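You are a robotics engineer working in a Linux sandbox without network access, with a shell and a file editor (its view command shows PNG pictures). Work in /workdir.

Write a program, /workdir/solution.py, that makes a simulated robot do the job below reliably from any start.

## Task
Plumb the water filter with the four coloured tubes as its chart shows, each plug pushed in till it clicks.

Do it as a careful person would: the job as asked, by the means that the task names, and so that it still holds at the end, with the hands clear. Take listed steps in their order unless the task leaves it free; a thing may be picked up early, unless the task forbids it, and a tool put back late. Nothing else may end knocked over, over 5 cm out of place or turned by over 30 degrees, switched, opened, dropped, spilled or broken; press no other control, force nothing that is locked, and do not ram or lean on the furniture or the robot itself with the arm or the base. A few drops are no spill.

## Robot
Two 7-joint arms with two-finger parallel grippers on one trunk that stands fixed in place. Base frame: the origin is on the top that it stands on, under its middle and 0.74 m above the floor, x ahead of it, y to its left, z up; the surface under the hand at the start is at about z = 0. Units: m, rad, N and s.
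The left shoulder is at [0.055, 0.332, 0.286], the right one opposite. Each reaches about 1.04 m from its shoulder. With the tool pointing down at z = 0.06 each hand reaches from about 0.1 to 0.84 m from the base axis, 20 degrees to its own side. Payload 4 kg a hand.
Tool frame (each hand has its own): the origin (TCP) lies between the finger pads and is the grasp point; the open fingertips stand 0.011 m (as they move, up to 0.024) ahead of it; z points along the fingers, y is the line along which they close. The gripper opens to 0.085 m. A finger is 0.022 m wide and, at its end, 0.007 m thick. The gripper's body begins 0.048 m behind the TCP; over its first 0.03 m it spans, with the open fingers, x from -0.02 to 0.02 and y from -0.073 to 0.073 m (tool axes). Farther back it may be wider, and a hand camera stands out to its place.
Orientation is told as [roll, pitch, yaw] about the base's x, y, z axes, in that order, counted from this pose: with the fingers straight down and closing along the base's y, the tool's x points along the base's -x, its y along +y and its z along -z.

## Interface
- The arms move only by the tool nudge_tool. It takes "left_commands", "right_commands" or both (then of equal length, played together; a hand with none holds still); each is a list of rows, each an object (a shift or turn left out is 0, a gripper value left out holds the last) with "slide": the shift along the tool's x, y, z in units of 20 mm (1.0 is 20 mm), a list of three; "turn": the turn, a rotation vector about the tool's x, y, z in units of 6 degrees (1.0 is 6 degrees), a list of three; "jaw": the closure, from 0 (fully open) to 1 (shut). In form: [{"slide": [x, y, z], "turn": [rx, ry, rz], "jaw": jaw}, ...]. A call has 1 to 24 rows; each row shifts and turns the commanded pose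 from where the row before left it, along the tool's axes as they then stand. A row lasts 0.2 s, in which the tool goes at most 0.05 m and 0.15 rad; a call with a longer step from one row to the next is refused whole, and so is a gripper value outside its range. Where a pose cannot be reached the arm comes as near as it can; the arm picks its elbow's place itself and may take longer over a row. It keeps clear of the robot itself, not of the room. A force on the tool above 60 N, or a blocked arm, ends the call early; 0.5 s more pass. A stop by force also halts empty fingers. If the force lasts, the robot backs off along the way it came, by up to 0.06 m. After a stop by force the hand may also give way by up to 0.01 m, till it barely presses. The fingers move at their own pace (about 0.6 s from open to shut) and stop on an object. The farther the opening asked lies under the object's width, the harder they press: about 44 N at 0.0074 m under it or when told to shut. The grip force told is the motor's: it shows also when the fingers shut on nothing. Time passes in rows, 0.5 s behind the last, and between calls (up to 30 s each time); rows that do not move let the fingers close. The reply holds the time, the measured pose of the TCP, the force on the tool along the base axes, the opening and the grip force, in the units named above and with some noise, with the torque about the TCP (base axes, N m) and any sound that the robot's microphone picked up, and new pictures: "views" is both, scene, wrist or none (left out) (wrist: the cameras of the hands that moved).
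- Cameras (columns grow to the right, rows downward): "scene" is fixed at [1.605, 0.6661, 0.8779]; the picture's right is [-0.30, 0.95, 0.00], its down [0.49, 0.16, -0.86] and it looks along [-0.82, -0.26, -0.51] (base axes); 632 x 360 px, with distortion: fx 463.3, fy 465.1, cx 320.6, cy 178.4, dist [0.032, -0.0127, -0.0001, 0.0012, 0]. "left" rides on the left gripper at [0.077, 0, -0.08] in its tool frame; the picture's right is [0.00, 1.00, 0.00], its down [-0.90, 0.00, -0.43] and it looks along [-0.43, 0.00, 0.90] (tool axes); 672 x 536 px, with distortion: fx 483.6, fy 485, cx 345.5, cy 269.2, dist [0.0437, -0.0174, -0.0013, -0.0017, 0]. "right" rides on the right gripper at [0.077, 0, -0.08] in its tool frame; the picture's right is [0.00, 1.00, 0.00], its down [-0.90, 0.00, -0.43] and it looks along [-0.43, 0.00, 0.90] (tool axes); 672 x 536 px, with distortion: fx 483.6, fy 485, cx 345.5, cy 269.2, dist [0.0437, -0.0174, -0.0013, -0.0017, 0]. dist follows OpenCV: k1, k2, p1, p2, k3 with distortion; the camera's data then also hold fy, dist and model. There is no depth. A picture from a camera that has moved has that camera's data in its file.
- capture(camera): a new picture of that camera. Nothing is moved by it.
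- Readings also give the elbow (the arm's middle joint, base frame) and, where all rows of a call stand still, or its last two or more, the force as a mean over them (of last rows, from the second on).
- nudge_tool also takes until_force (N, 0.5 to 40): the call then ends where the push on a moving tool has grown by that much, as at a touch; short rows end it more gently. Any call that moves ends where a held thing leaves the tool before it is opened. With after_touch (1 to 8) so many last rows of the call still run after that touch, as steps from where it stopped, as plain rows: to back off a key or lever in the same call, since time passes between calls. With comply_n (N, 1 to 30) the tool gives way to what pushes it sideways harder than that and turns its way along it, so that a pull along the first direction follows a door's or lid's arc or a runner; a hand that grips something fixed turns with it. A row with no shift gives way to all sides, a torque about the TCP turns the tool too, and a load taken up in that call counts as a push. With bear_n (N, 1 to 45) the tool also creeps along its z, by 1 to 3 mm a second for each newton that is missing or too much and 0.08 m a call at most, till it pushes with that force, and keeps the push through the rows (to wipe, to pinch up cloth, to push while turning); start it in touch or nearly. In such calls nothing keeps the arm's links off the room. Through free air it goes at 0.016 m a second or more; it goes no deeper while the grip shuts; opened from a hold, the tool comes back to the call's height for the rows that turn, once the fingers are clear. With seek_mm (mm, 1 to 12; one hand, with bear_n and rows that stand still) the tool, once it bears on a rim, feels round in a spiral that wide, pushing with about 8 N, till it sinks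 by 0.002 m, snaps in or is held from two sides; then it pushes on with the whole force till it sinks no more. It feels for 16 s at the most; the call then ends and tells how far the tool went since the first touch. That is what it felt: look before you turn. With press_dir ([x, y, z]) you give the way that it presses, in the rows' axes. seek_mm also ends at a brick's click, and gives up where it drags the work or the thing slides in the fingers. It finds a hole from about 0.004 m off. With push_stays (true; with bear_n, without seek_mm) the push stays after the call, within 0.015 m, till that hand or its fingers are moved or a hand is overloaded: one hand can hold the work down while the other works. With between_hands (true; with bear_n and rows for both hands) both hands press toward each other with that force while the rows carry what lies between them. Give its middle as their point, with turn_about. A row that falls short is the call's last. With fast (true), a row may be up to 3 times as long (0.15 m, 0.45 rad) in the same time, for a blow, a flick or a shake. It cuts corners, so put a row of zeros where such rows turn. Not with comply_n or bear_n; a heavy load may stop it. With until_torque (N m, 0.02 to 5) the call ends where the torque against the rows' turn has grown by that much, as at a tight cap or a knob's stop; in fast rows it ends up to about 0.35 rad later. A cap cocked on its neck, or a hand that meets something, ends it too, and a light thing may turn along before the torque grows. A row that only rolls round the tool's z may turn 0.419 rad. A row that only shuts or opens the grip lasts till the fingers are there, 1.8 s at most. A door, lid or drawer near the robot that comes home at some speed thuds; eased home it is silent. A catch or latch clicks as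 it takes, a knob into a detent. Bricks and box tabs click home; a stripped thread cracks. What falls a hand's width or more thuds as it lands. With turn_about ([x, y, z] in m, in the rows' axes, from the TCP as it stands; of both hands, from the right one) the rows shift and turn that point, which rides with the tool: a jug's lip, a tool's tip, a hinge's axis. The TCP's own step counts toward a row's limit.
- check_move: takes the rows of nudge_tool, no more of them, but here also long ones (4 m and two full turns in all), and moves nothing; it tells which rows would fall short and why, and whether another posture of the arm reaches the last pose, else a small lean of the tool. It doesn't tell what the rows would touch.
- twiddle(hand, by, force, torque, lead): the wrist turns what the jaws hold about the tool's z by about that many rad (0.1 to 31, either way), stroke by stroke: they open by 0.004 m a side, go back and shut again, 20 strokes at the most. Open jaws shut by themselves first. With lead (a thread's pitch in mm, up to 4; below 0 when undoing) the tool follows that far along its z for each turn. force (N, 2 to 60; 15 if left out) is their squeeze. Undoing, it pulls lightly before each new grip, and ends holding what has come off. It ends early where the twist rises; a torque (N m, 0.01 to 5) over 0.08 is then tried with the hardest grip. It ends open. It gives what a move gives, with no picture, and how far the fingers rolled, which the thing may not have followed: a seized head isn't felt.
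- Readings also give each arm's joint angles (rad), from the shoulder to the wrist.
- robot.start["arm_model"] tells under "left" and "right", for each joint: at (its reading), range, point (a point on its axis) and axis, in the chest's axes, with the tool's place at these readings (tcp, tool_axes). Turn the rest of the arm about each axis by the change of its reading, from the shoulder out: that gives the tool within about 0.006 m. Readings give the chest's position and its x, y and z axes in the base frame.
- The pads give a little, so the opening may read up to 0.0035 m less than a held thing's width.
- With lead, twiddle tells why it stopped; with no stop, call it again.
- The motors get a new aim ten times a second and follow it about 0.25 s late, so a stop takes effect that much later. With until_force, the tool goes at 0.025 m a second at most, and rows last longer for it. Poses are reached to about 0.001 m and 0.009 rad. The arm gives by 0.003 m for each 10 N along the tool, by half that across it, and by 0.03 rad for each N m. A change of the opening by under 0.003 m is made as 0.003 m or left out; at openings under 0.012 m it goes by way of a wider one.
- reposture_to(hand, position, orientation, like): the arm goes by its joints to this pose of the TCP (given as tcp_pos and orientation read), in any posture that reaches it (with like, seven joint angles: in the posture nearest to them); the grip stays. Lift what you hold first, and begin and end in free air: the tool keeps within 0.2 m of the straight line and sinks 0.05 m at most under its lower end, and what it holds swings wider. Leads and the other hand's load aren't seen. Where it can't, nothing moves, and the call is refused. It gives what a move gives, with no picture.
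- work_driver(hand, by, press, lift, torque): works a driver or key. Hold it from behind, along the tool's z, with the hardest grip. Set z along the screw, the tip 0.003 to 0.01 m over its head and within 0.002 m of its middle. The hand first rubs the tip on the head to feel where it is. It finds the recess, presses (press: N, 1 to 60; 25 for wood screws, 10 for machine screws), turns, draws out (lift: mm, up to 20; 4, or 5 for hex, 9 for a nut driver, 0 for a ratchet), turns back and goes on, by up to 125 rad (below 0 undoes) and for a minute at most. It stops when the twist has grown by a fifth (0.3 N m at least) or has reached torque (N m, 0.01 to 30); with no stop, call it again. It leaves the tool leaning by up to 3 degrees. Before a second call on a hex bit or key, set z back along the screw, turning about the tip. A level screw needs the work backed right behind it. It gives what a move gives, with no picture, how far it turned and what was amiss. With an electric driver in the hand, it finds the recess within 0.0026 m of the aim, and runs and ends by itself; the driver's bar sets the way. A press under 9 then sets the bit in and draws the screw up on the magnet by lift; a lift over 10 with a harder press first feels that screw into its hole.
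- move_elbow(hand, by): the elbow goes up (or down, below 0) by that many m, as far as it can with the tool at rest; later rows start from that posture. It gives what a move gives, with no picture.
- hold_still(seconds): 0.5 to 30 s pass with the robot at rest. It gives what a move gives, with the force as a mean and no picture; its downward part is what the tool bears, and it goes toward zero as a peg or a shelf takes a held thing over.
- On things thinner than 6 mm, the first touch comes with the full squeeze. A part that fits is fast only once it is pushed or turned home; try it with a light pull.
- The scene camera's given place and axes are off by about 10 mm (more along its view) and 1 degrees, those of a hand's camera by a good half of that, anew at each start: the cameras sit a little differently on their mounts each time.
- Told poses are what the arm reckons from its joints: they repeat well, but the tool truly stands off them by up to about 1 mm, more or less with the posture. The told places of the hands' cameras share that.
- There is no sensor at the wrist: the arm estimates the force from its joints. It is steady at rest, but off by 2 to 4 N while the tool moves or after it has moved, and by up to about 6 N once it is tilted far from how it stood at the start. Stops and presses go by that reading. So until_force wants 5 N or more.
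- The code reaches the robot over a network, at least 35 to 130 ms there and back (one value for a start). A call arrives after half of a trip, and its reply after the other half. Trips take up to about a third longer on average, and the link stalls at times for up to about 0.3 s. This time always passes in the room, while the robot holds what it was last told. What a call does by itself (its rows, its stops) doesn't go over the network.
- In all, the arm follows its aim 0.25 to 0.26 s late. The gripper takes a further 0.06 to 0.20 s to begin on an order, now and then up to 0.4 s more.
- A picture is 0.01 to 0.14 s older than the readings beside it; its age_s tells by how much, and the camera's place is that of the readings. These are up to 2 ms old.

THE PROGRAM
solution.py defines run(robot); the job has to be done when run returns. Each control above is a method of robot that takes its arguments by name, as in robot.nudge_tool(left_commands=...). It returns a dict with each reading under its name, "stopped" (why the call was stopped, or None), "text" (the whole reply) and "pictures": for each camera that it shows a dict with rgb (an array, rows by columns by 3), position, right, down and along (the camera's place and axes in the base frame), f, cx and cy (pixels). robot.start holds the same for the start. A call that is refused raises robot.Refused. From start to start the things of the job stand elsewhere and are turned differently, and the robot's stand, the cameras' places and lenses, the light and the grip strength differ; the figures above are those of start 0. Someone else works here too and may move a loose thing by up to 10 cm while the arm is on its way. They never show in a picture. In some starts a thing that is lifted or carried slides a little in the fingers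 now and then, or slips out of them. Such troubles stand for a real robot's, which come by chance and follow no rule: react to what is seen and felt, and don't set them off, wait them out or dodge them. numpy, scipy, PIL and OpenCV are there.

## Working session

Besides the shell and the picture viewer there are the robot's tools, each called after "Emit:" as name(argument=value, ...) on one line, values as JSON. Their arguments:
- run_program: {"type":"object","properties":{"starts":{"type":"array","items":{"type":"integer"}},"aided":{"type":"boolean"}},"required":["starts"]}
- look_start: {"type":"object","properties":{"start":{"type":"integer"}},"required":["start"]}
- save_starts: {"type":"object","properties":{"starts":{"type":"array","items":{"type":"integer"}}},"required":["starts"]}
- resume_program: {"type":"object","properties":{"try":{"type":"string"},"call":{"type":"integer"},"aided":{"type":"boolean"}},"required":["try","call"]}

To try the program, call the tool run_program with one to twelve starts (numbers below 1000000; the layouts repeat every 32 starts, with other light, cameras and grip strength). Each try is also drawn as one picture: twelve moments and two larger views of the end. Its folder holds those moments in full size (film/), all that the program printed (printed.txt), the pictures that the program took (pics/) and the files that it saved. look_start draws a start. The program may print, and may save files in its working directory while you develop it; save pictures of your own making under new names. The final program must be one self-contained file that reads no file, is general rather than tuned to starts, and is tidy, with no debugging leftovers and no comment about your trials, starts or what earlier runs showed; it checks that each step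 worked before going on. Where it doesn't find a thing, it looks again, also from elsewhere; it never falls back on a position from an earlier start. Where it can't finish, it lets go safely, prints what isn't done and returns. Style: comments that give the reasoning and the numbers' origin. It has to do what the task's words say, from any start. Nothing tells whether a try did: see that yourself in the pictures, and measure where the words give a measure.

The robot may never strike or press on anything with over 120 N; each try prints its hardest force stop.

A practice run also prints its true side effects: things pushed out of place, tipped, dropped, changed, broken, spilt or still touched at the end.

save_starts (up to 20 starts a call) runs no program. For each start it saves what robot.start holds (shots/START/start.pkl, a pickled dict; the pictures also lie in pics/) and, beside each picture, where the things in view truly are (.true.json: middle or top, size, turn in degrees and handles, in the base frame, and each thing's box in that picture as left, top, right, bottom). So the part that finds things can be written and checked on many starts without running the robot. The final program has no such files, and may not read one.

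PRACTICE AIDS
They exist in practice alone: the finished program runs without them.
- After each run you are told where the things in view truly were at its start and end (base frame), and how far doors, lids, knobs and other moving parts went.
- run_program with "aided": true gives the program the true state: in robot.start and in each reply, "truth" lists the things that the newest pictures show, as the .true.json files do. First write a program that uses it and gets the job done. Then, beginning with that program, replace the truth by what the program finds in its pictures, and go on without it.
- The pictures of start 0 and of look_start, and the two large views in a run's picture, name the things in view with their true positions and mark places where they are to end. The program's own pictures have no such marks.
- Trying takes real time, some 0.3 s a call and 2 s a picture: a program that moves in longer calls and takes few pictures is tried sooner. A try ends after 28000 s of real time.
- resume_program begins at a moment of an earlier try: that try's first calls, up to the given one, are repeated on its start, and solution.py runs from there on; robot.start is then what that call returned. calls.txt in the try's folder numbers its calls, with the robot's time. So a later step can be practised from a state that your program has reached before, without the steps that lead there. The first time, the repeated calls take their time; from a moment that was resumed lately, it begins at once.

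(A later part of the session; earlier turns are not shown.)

View /workdir/v/a.png

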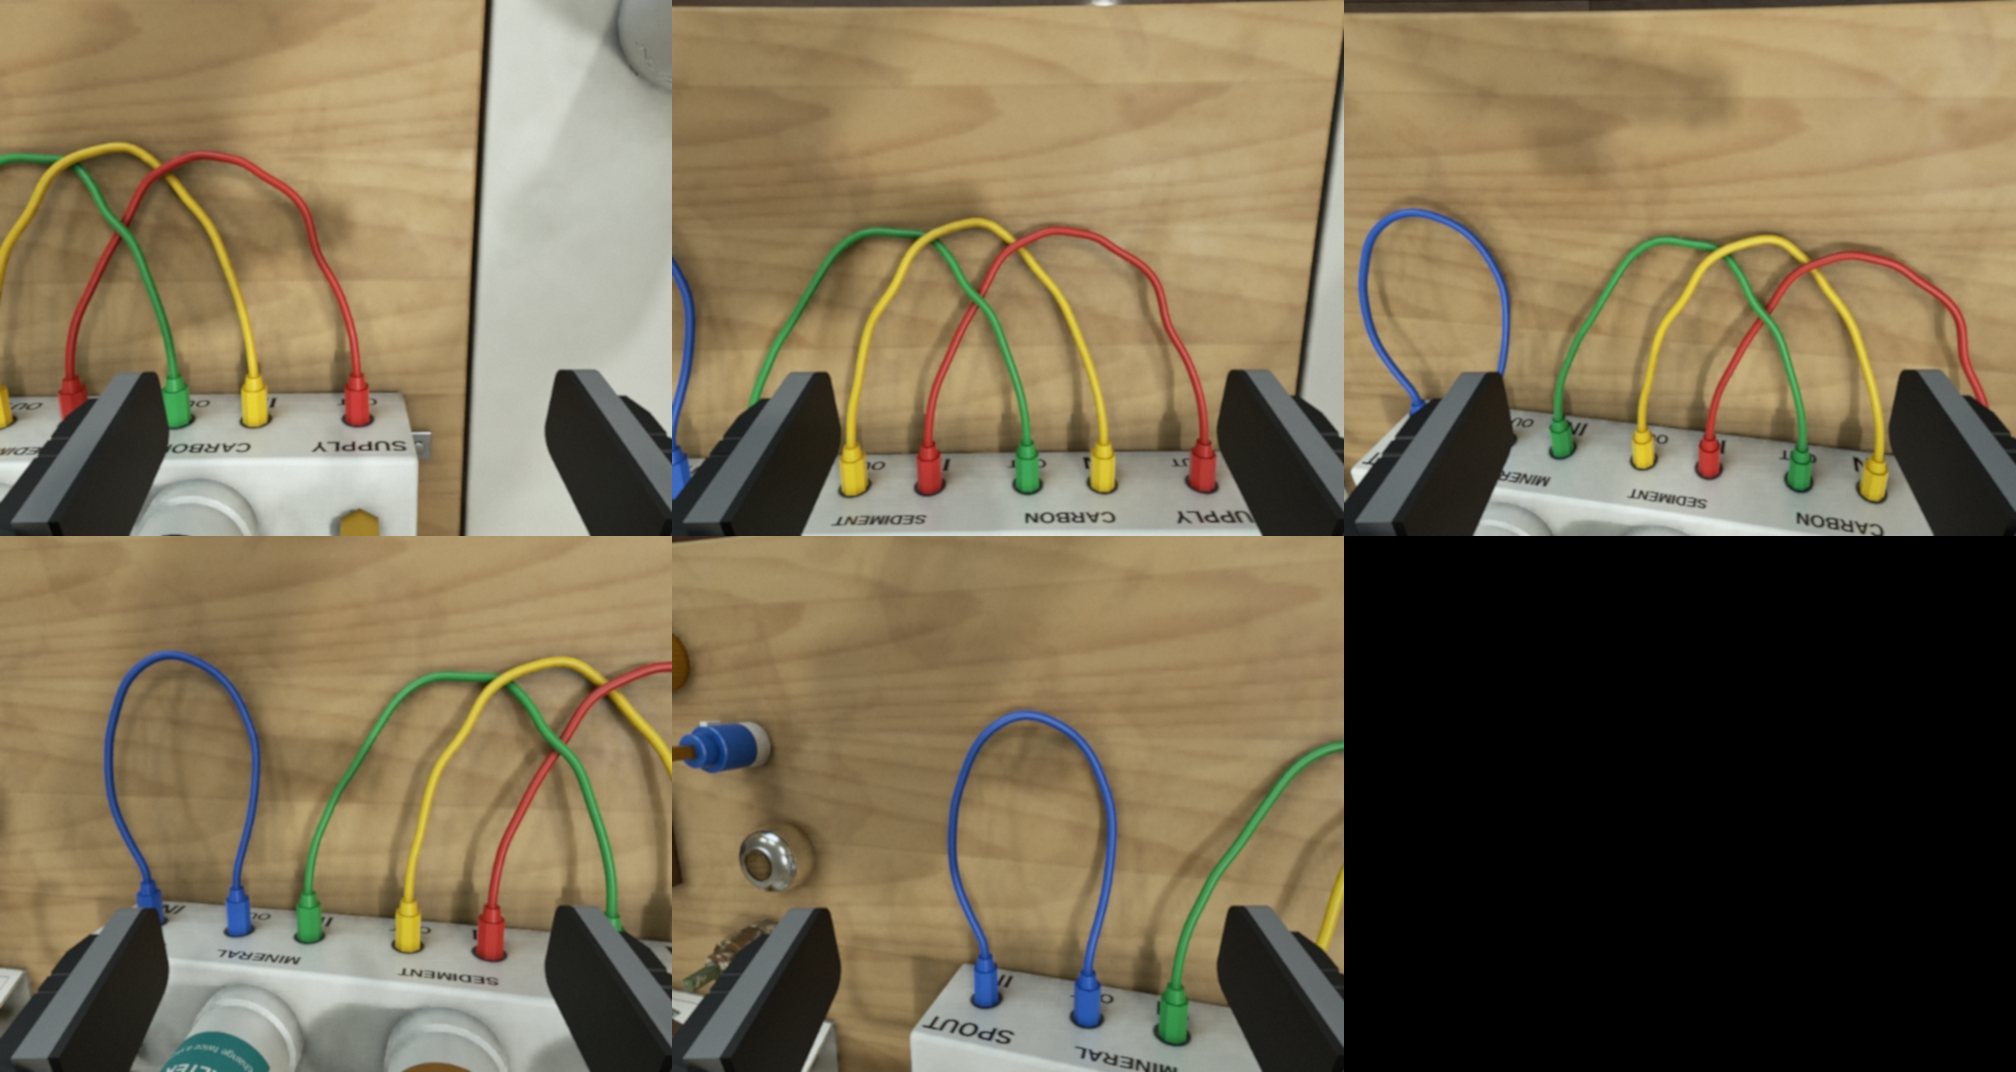

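Emit:
run_program(starts=[364,365,366,367,368,369,370,371,372,373,374,375])

```text
start 364: the program ran to its end; ended at 652 s after 391 calls; force stops 0; side effects: none; picture: runs/061_start364/film.png
truly, at the start (base frame, m): red tube middle [0.431, -0.695, 0.004]; red tube plug middle [0.448, -0.577, 0.008], turned -27.0 degrees; red tube plug middle [0.519, -0.614, 0.008], turned -27.0 degrees; yellow tube middle [0.193, -0.512, 0.004]; yellow tube plug middle [0.254, -0.409, 0.008], turned -50.0 degrees; yellow tube plug middle [0.305, -0.47, 0.008], turned -50.0 degrees; green tube middle [0.5, -0.779, 0.004]; green tube plug middle [0.561, -0.676, 0.008], turned -50.0 degrees; green tube plug middle [0.612, -0.737, 0.008], turned -50.0 degrees; blue tube middle [0.338, -0.548, 0.004]; blue tube plug middle [0.368, -0.433, 0.008], turned -35.0 degrees; blue tube plug middle [0.434, -0.478, 0.008], turned -35.0 degrees
truly, at the end (base frame, m): red tube middle [0.342, -0.479, 0.022]; red tube plug middle [0.35, -0.339, 0.04], turned -45.0 degrees; red tube plug middle [0.483, -0.473, 0.04], turned -46.0 degrees; yellow tube middle [0.384, -0.524, 0.023]; yellow tube plug middle [0.399, -0.388, 0.04], turned -45.0 degrees; yellow tube plug middle [0.52, -0.509, 0.04], turned -46.0 degrees; green tube middle [0.427, -0.565, 0.026]; green tube plug middle [0.435, -0.425, 0.04], turned -45.0 degrees; green tube plug middle [0.568, -0.558, 0.04], turned -45.0 degrees; blue tube middle [0.552, -0.698, 0.023]; blue tube plug middle [0.605, -0.594, 0.04], turned -45.0 degrees; blue tube plug middle [0.654, -0.643, 0.04], turned -45.0 degrees
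All eight plugs have clicked and are home.

start 365: the program ran to its end; ended at 927 s after 528 calls; force stops 0; side effects: none; picture: runs/061_start365/film.png
truly, at the start (base frame, m): red tube middle [0.683, 0.365, 0.004]; red tube plug middle [0.588, 0.438, 0.008], turned 33.0 degrees; red tube plug middle [0.655, 0.481, 0.008], turned 33.0 degrees; yellow tube middle [0.607, 0.202, 0.006]; yellow tube plug middle [0.519, 0.277, 0.008], turned 30.0 degrees; yellow tube plug middle [0.565, 0.312, 0.008], turned 39.0 degrees; green tube middle [0.76, 0.466, 0.004]; green tube plug middle [0.671, 0.546, 0.008], turned 29.0 degrees; green tube plug middle [0.741, 0.584, 0.008], turned 29.0 degrees; blue tube middle [0.521, 0.267, 0.004]; blue tube plug middle [0.437, 0.352, 0.008], turned 25.0 degrees; blue tube plug middle [0.51, 0.386, 0.008], turned 25.0 degrees
truly, at the end (base frame, m): red tube middle [0.515, 0.307, 0.025]; red tube plug middle [0.375, 0.314, 0.04], turned 46.0 degrees; red tube plug middle [0.508, 0.448, 0.04], turned 45.0 degrees; yellow tube middle [0.558, 0.349, 0.022]; yellow tube plug middle [0.424, 0.363, 0.04], turned 45.0 degrees; yellow tube plug middle [0.545, 0.485, 0.04], turned 45.0 degrees; green tube middle [0.6, 0.391, 0.028]; green tube plug middle [0.46, 0.4, 0.04], turned 45.0 degrees; green tube plug middle [0.593, 0.533, 0.04], turned 45.0 degrees; blue tube middle [0.733, 0.516, 0.023]; blue tube plug middle [0.629, 0.569, 0.04], turned 44.0 degrees; blue tube plug middle [0.678, 0.618, 0.04], turned 44.0 degrees
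All eight plugs have clicked and are home.

start 366: the program ran to its end; ended at 902 s after 508 calls; force stops 0; side effects: none; picture: runs/061_start366/film.png
truly, at the start (base frame, m): red tube middle [0.495, -0.635, 0.004]; red tube plug middle [0.534, -0.522, 0.008], turned -39.0 degrees; red tube plug middle [0.597, -0.572, 0.008], turned -39.0 degrees; yellow tube middle [0.269, -0.578, 0.004]; yellow tube plug middle [0.317, -0.47, 0.008], turned -44.0 degrees; yellow tube plug middle [0.376, -0.524, 0.008], turned -44.0 degrees; green tube middle [0.543, -0.749, 0.004]; green tube plug middle [0.59, -0.639, 0.008], turned -43.0 degrees; green tube plug middle [0.649, -0.693, 0.008], turned -43.0 degrees; blue tube middle [0.336, -0.487, 0.004]; blue tube plug middle [0.393, -0.382, 0.008], turned -48.0 degrees; blue tube plug middle [0.446, -0.442, 0.008], turned -49.0 degrees
truly, at the end (base frame, m): red tube middle [0.394, -0.455, 0.024]; red tube plug middle [0.385, -0.304, 0.04], turned -44.0 degrees; red tube plug middle [0.519, -0.437, 0.04], turned -45.0 degrees; yellow tube middle [0.412, -0.478, 0.024]; yellow tube plug middle [0.434, -0.353, 0.04], turned -45.0 degrees; yellow tube plug middle [0.555, -0.474, 0.04], turned -46.0 degrees; green tube middle [0.462, -0.53, 0.027]; green tube plug middle [0.471, -0.389, 0.04], turned -45.0 degrees; green tube plug middle [0.603, -0.522, 0.04], turned -45.0 degrees; blue tube middle [0.587, -0.662, 0.023]; blue tube plug middle [0.64, -0.559, 0.04], turned -45.0 degrees; blue tube plug middle [0.689, -0.608, 0.04], turned -45.0 degrees
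All eight plugs have clicked and are home.

start 367: the program ran to its end; ended at 768 s after 462 calls; force stops 0; side effects: none; picture: runs/061_start367/film.png
truly, at the start (base frame, m): red tube middle [0.74, 0.403, 0.004]; red tube plug middle [0.621, 0.418, 0.008], turned 63.0 degrees; red tube plug middle [0.657, 0.49, 0.008], turned 63.0 degrees; yellow tube middle [0.623, 0.195, 0.005]; yellow tube plug middle [0.512, 0.244, 0.008], turned 47.0 degrees; yellow tube plug middle [0.57, 0.3, 0.008], turned 47.0 degrees; green tube middle [0.815, 0.366, 0.005]; green tube plug middle [0.698, 0.397, 0.008], turned 54.0 degrees; green tube plug middle [0.758, 0.478, 0.008], turned 45.0 degrees; blue tube middle [0.572, 0.263, 0.004]; blue tube plug middle [0.478, 0.337, 0.008], turned 32.0 degrees; blue tube plug middle [0.547, 0.379, 0.008], turned 32.0 degrees
truly, at the end (base frame, m): red tube middle [0.515, 0.307, 0.024]; red tube plug middle [0.375, 0.315, 0.04], turned 46.0 degrees; red tube plug middle [0.508, 0.448, 0.04], turned 44.0 degrees; yellow tube middle [0.557, 0.347, 0.023]; yellow tube plug middle [0.423, 0.363, 0.04], turned 45.0 degrees; yellow tube plug middle [0.545, 0.485, 0.04], turned 44.0 degrees; green tube middle [0.6, 0.392, 0.023]; green tube plug middle [0.46, 0.4, 0.04], turned 46.0 degrees; green tube plug middle [0.593, 0.533, 0.04], turned 44.0 degrees; blue tube middle [0.733, 0.516, 0.023]; blue tube plug middle [0.629, 0.569, 0.04], turned 44.0 degrees; blue tube plug middle [0.678, 0.618, 0.04], turned 44.0 degrees; chrome dome cover middle [0.86, 0.705, 0.016], turned 45.0 degrees; new cartridge middle [0.939, 0.655, 0.039], turned 45.0 degrees; worn cartridge middle [0.826, 0.782, 0.039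], turned 45.0 degrees; brass ring nut middle [1.037, 0.663, 0.008], turned 45.0 degrees
All eight plugs have clicked and are home.

start 368: the program ran to its end; ended at 605 s after 357 calls; force stops 0; side effects: none; picture: runs/061_start368/film.png
truly, at the start (base frame, m): red tube middle [0.467, -0.626, 0.004]; red tube plug middle [0.497, -0.511, 0.008], turned -34.0 degrees; red tube plug middle [0.563, -0.555, 0.008], turned -34.0 degrees; yellow tube middle [0.315, -0.432, 0.004]; yellow tube plug middle [0.323, -0.313, 0.008], turned -23.0 degrees; yellow tube plug middle [0.396, -0.345, 0.008], turned -23.0 degrees; green tube middle [0.402, -0.748, 0.003]; green tube plug middle [0.439, -0.634, 0.008], turned -38.0 degrees; green tube plug middle [0.504, -0.684, 0.008], turned -38.0 degrees; blue tube middle [0.343, -0.571, 0.004]; blue tube plug middle [0.381, -0.458, 0.008], turned -38.0 degrees; blue tube plug middle [0.444, -0.507, 0.008], turned -38.0 degrees
truly, at the end (base frame, m): red tube middle [0.378, -0.444, 0.023]; red tube plug middle [0.518, -0.437, 0.04], turned -45.0 degrees; yellow tube middle [0.424, -0.486, 0.042]; yellow tube plug middle [0.434, -0.353, 0.04], turned -44.0 degrees; yellow tube plug middle [0.555, -0.474, 0.04], turned -45.0 degrees; green tube middle [0.462, -0.529, 0.025]; green tube plug middle [0.471, -0.389, 0.04], turned -45.0 degrees; green tube plug middle [0.603, -0.522, 0.04], turned -45.0 degrees; blue tube middle [0.587, -0.662, 0.023]; blue tube plug middle [0.64, -0.559, 0.04], turned -45.0 degrees; blue tube plug middle [0.689, -0.608, 0.04], turned -45.0 degrees; chrome dome cover middle [0.776, -0.79, 0.016], turned -45.0 degrees; new cartridge middle [0.725, -0.868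, 0.039], turned -45.0 degrees; worn cartridge middle [0.853, -0.755, 0.039], turned -45.0 degrees; brass ring nut middle [0.733, -0.967, 0.008], turned -45.0 degrees
All eight plugs have clicked and are home.

start 369: the program ran to its end; ended at 962 s after 563 calls; force stops 0; side effects: none; picture: runs/061_start369/film.png
truly, at the start (base frame, m): red tube middle [0.705, 0.375, 0.007]; red tube plug middle [0.704, 0.492, 0.008], turned -16.0 degrees; red tube plug middle [0.726, 0.477, 0.008], turned 11.0 degrees; yellow tube middle [0.58, 0.154, 0.004]; yellow tube plug middle [0.478, 0.215, 0.008], turned 40.0 degrees; yellow tube plug middle [0.539, 0.266, 0.008], turned 40.0 degrees; green tube middle [0.782, 0.452, 0.004]; green tube plug middle [0.715, 0.552, 0.008], turned 17.0 degrees; green tube plug middle [0.792, 0.57, 0.008], turned 13.0 degrees; blue tube middle [0.665, 0.378, 0.004]; blue tube plug middle [0.552, 0.413, 0.008], turned 52.0 degrees; blue tube plug middle [0.598, 0.48, 0.008], turned 52.0 degrees
truly, at the end (base frame, m): red tube middle [0.514, 0.307, 0.023]; red tube plug middle [0.375, 0.314, 0.04], turned 45.0 degrees; red tube plug middle [0.508, 0.448, 0.04], turned 45.0 degrees; yellow tube middle [0.559, 0.348, 0.025]; yellow tube plug middle [0.423, 0.363, 0.04], turned 46.0 degrees; yellow tube plug middle [0.545, 0.484, 0.04], turned 44.0 degrees; green tube middle [0.602, 0.393, 0.031]; green tube plug middle [0.593, 0.533, 0.04], turned -136.0 degrees; green tube plug middle [0.46, 0.4, 0.04], turned -135.0 degrees; blue tube middle [0.733, 0.516, 0.023]; blue tube plug middle [0.63, 0.569, 0.04], turned 45.0 degrees; blue tube plug middle [0.678, 0.618, 0.04], turned 45.0 degrees
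All eight plugs have clicked and are home.

start 370: the program ran to its end; ended at 708 s after 423 calls; force stops 0; side effects: none; picture: runs/061_start370/film.png
truly, at the start (base frame, m): red tube middle [0.672, 0.414, 0.004]; red tube plug middle [0.557, 0.447, 0.008], turned 54.0 degrees; red tube plug middle [0.604, 0.512, 0.008], turned 54.0 degrees; yellow tube middle [0.516, 0.145, 0.004]; yellow tube plug middle [0.429, 0.228, 0.008], turned 27.0 degrees; yellow tube plug middle [0.501, 0.264, 0.008], turned 27.0 degrees; green tube middle [0.786, 0.471, 0.004]; green tube plug middle [0.708, 0.562, 0.008], turned 21.0 degrees; green tube plug middle [0.782, 0.591, 0.008], turned 21.0 degrees; blue tube middle [0.702, 0.346, 0.006]; blue tube plug middle [0.592, 0.39, 0.008], turned 48.0 degrees; blue tube plug middle [0.642, 0.45, 0.008], turned 49.0 degrees
truly, at the end (base frame, m): red tube middle [0.516, 0.309, 0.022]; red tube plug middle [0.375, 0.315, 0.04], turned 46.0 degrees; red tube plug middle [0.508, 0.448, 0.04], turned 44.0 degrees; yellow tube middle [0.559, 0.348, 0.027]; yellow tube plug middle [0.545, 0.485, 0.04], turned 44.0 degrees; green tube middle [0.6, 0.392, 0.024]; green tube plug middle [0.46, 0.4, 0.04], turned 46.0 degrees; green tube plug middle [0.593, 0.533, 0.04], turned 44.0 degrees; blue tube middle [0.733, 0.516, 0.023]; blue tube plug middle [0.63, 0.57, 0.04], turned 44.0 degrees; blue tube plug middle [0.678, 0.618, 0.04], turned 45.0 degrees; chrome dome cover middle [0.86, 0.705, 0.016], turned 45.0 degrees; new cartridge middle [0.939, 0.655, 0.039], turned 45.0 degrees; worn cartridge middle [0.826, 0.782, 0.039], turned 45.0 degrees; brass ring nut middle [1.037, 0.663, 0.008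], turned 45.0 degrees
All eight plugs have clicked and are home.

start 371: the program ran to its end; ended at 708 s after 418 calls; force stops 0; side effects: none; picture: runs/061_start371/film.png
truly, at the start (base frame, m): red tube middle [0.716, 0.377, 0.004]; red tube plug middle [0.606, 0.423, 0.008], turned 47.0 degrees; red tube plug middle [0.66, 0.483, 0.008], turned 48.0 degrees; yellow tube middle [0.498, 0.183, 0.004]; yellow tube plug middle [0.387, 0.228, 0.008], turned 48.0 degrees; yellow tube plug middle [0.44, 0.288, 0.008], turned 48.0 degrees; green tube middle [0.732, 0.396, 0.006]; green tube plug middle [0.63, 0.464, 0.008], turned 37.0 degrees; green tube plug middle [0.698, 0.508, 0.008], turned 38.0 degrees; blue tube middle [0.628, 0.299, 0.004]; blue tube plug middle [0.515, 0.339, 0.008], turned 51.0 degrees; blue tube plug middle [0.566, 0.401, 0.008], turned 51.0 degrees
truly, at the end (base frame, m): red tube middle [0.515, 0.308, 0.022]; red tube plug middle [0.375, 0.314, 0.04], turned 46.0 degrees; red tube plug middle [0.508, 0.448, 0.04], turned 45.0 degrees; yellow tube middle [0.559, 0.349, 0.024]; yellow tube plug middle [0.423, 0.363, 0.04], turned 46.0 degrees; yellow tube plug middle [0.545, 0.485, 0.04], turned 44.0 degrees; green tube middle [0.6, 0.391, 0.026]; green tube plug middle [0.46, 0.4, 0.04], turned 45.0 degrees; green tube plug middle [0.593, 0.533, 0.04], turned 45.0 degrees; blue tube middle [0.732, 0.515, 0.023]; blue tube plug middle [0.629, 0.569, 0.04], turned 44.0 degrees; blue tube plug middle [0.678, 0.618, 0.04], turned 45.0 degrees
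All eight plugs have clicked and are home.

start 372: the program ran to its end; ended at 655 s after 376 calls; force stops 0; side effects: none; picture: runs/061_start372/film.png
truly, at the start (base frame, m): red tube middle [0.648, 0.388, 0.004]; red tube plug middle [0.572, 0.48, 0.008], turned 20.0 degrees; red tube plug middle [0.647, 0.508, 0.008], turned 20.0 degrees; yellow tube middle [0.482, 0.206, 0.004]; yellow tube plug middle [0.39, 0.283, 0.008], turned 30.0 degrees; yellow tube plug middle [0.459, 0.323, 0.008], turned 30.0 degrees; green tube middle [0.827, 0.505, 0.004]; green tube plug middle [0.711, 0.535, 0.008], turned 56.0 degrees; green tube plug middle [0.755, 0.602, 0.008], turned 56.0 degrees; blue tube middle [0.574, 0.286, 0.004]; blue tube plug middle [0.495, 0.376, 0.008], turned 22.0 degrees; blue tube plug middle [0.57, 0.406, 0.008], turned 22.0 degrees
truly, at the end (base frame, m): red tube middle [0.514, 0.308, 0.022]; red tube plug middle [0.374, 0.314, 0.04], turned 45.0 degrees; red tube plug middle [0.508, 0.448, 0.04], turned 45.0 degrees; yellow tube middle [0.559, 0.349, 0.024]; yellow tube plug middle [0.423, 0.363, 0.04], turned 45.0 degrees; yellow tube plug middle [0.545, 0.485, 0.04], turned 44.0 degrees; green tube middle [0.6, 0.392, 0.026]; green tube plug middle [0.46, 0.4, 0.04], turned 45.0 degrees; green tube plug middle [0.593, 0.533, 0.04], turned 45.0 degrees; blue tube middle [0.726, 0.511, 0.022]; blue tube plug middle [0.63, 0.57, 0.04], turned 45.0 degrees; blue tube plug middle [0.678, 0.618, 0.04], turned 44.0 degrees
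All eight plugs have clicked and are home.

start 373: the program ran to its end; ended at 835 s after 501 calls; force stops 0; side effects: none; picture: runs/061_start373/film.png
truly, at the start (base frame, m): red tube middle [0.418, -0.683, 0.004]; red tube plug middle [0.456, -0.57, 0.008], turned -38.0 degrees; red tube plug middle [0.519, -0.62, 0.008], turned -38.0 degrees; yellow tube middle [0.24, -0.578, 0.006]; yellow tube plug middle [0.3, -0.477, 0.008], turned -50.0 degrees; yellow tube plug middle [0.345, -0.526, 0.008], turned -43.0 degrees; green tube middle [0.524, -0.813, 0.004]; green tube plug middle [0.517, -0.693, 0.008], turned -16.0 degrees; green tube plug middle [0.594, -0.716, 0.008], turned -16.0 degrees; blue tube middle [0.322, -0.56, 0.006]; blue tube plug middle [0.361, -0.438, 0.008], turned -50.0 degrees; blue tube plug middle [0.41, -0.501, 0.008], turned -51.0 degrees
truly, at the end (base frame, m): red tube middle [0.343, -0.48, 0.022]; red tube plug middle [0.349, -0.34, 0.04], turned -44.0 degrees; red tube plug middle [0.483, -0.473, 0.04], turned -46.0 degrees; yellow tube middle [0.385, -0.524, 0.023]; yellow tube plug middle [0.399, -0.388, 0.04], turned -44.0 degrees; yellow tube plug middle [0.52, -0.509, 0.04], turned -45.0 degrees; green tube middle [0.427, -0.565, 0.026]; green tube plug middle [0.435, -0.425, 0.04], turned -45.0 degrees; green tube plug middle [0.568, -0.558, 0.04], turned -45.0 degrees; blue tube middle [0.575, -0.714, 0.028]; blue tube plug middle [0.605, -0.594, 0.04], turned -45.0 degrees; blue tube plug middle [0.654, -0.643, 0.04], turned -45.0 degrees
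All eight plugs have clicked and are home.

start 374: the program ran to its end; ended at 696 s after 416 calls; force stops 0; side effects: none; picture: runs/061_start374/film.png
truly, at the start (base frame, m): red tube middle [0.44, -0.665, 0.006]; red tube plug middle [0.473, -0.547, 0.008], turned -35.0 degrees; red tube plug middle [0.551, -0.61, 0.008], turned -45.0 degrees; yellow tube middle [0.275, -0.418, 0.004]; yellow tube plug middle [0.331, -0.312, 0.008], turned -47.0 degrees; yellow tube plug middle [0.385, -0.371, 0.008], turned -47.0 degrees; green tube middle [0.504, -0.641, 0.004]; green tube plug middle [0.608, -0.581, 0.008], turned -80.0 degrees; green tube plug middle [0.623, -0.659, 0.008], turned -79.0 degrees; blue tube middle [0.342, -0.563, 0.004]; blue tube plug middle [0.397, -0.457, 0.008], turned -47.0 degrees; blue tube plug middle [0.452, -0.515, 0.008], turned -47.0 degrees
truly, at the end (base frame, m): red tube middle [0.378, -0.445, 0.025]; red tube plug middle [0.385, -0.304, 0.04], turned -44.0 degrees; red tube plug middle [0.519, -0.437, 0.04], turned -45.0 degrees; yellow tube middle [0.42, -0.488, 0.022]; yellow tube plug middle [0.434, -0.353, 0.04], turned -45.0 degrees; yellow tube plug middle [0.555, -0.474, 0.04], turned -46.0 degrees; green tube middle [0.462, -0.53, 0.027]; green tube plug middle [0.471, -0.389, 0.04], turned -45.0 degrees; green tube plug middle [0.603, -0.522, 0.04], turned -45.0 degrees; blue tube middle [0.587, -0.662, 0.023]; blue tube plug middle [0.64, -0.559, 0.04], turned -45.0 degrees; blue tube plug middle [0.689, -0.608, 0.04], turned -45.0 degrees; chrome dome cover middle [0.776, -0.79, 0.016], turned -45.0 degrees; new cartridge middle [0.725, -0.868, 0.039], turned -45.0 degrees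; worn cartridge middle [0.853, -0.755, 0.039], turned -45.0 degrees; brass ring nut middle [0.733, -0.967, 0.008], turned -45.0 degrees
All eight plugs have clicked and are home.

start 375: the program ran to its end; ended at 678 s after 407 calls; force stops 0; side effects: none; picture: runs/061_start375/film.png
truly, at the start (base frame, m): red tube middle [0.721, 0.38, 0.006]; red tube plug middle [0.609, 0.416, 0.008], turned 52.0 degrees; red tube plug middle [0.649, 0.474, 0.008], turned 57.0 degrees; yellow tube middle [0.472, 0.195, 0.004]; yellow tube plug middle [0.392, 0.284, 0.008], turned 22.0 degrees; yellow tube plug middle [0.466, 0.314, 0.008], turned 22.0 degrees; green tube middle [0.766, 0.436, 0.006]; green tube plug middle [0.718, 0.551, 0.008], turned 7.0 degrees; green tube plug middle [0.802, 0.548, 0.008], turned 3.0 degrees; blue tube middle [0.677, 0.344, 0.006]; blue tube plug middle [0.57, 0.401, 0.008], turned 44.0 degrees; blue tube plug middle [0.631, 0.452, 0.008], turned 43.0 degrees
truly, at the end (base frame, m): red tube middle [0.515, 0.308, 0.022]; red tube plug middle [0.375, 0.314, 0.04], turned 46.0 degrees; red tube plug middle [0.508, 0.448, 0.04], turned 44.0 degrees; yellow tube middle [0.559, 0.348, 0.026]; yellow tube plug middle [0.423, 0.363, 0.04], turned 46.0 degrees; yellow tube plug middle [0.545, 0.484, 0.04], turned 44.0 degrees; green tube middle [0.6, 0.392, 0.024]; green tube plug middle [0.46, 0.4, 0.04], turned 45.0 degrees; green tube plug middle [0.593, 0.533, 0.04], turned 44.0 degrees; blue tube middle [0.732, 0.515, 0.023]; blue tube plug middle [0.629, 0.569, 0.04], turned 44.0 degrees; blue tube plug middle [0.678, 0.618, 0.04], turned 45.0 degrees; chrome dome cover middle [0.86, 0.705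, 0.016], turned 45.0 degrees; new cartridge middle [0.939, 0.655, 0.039], turned 45.0 degrees; worn cartridge middle [0.826, 0.782, 0.039], turned 45.0 degrees; brass ring nut middle [1.037, 0.663, 0.008], turned 45.0 degrees
All eight plugs have clicked and are home.
```

```bash
cd /workdir && python3 - <<'E'
import glob,cv2,numpy as np
rows=[]
for t in ('061_start368','061_start370'):
    fs=sorted(glob.glob(f'runs/{t}/pics/*.png'))[-5:]
    rows.append(np.hstack([cv2.resize(cv2.imread(f),None,fx=.6,fy=.6,interpolation=cv2.INTER_AREA) for f in fs]))
cv2.imwrite('v/a.png',np.vstack(rows))
E
```

```text
(no output)
```

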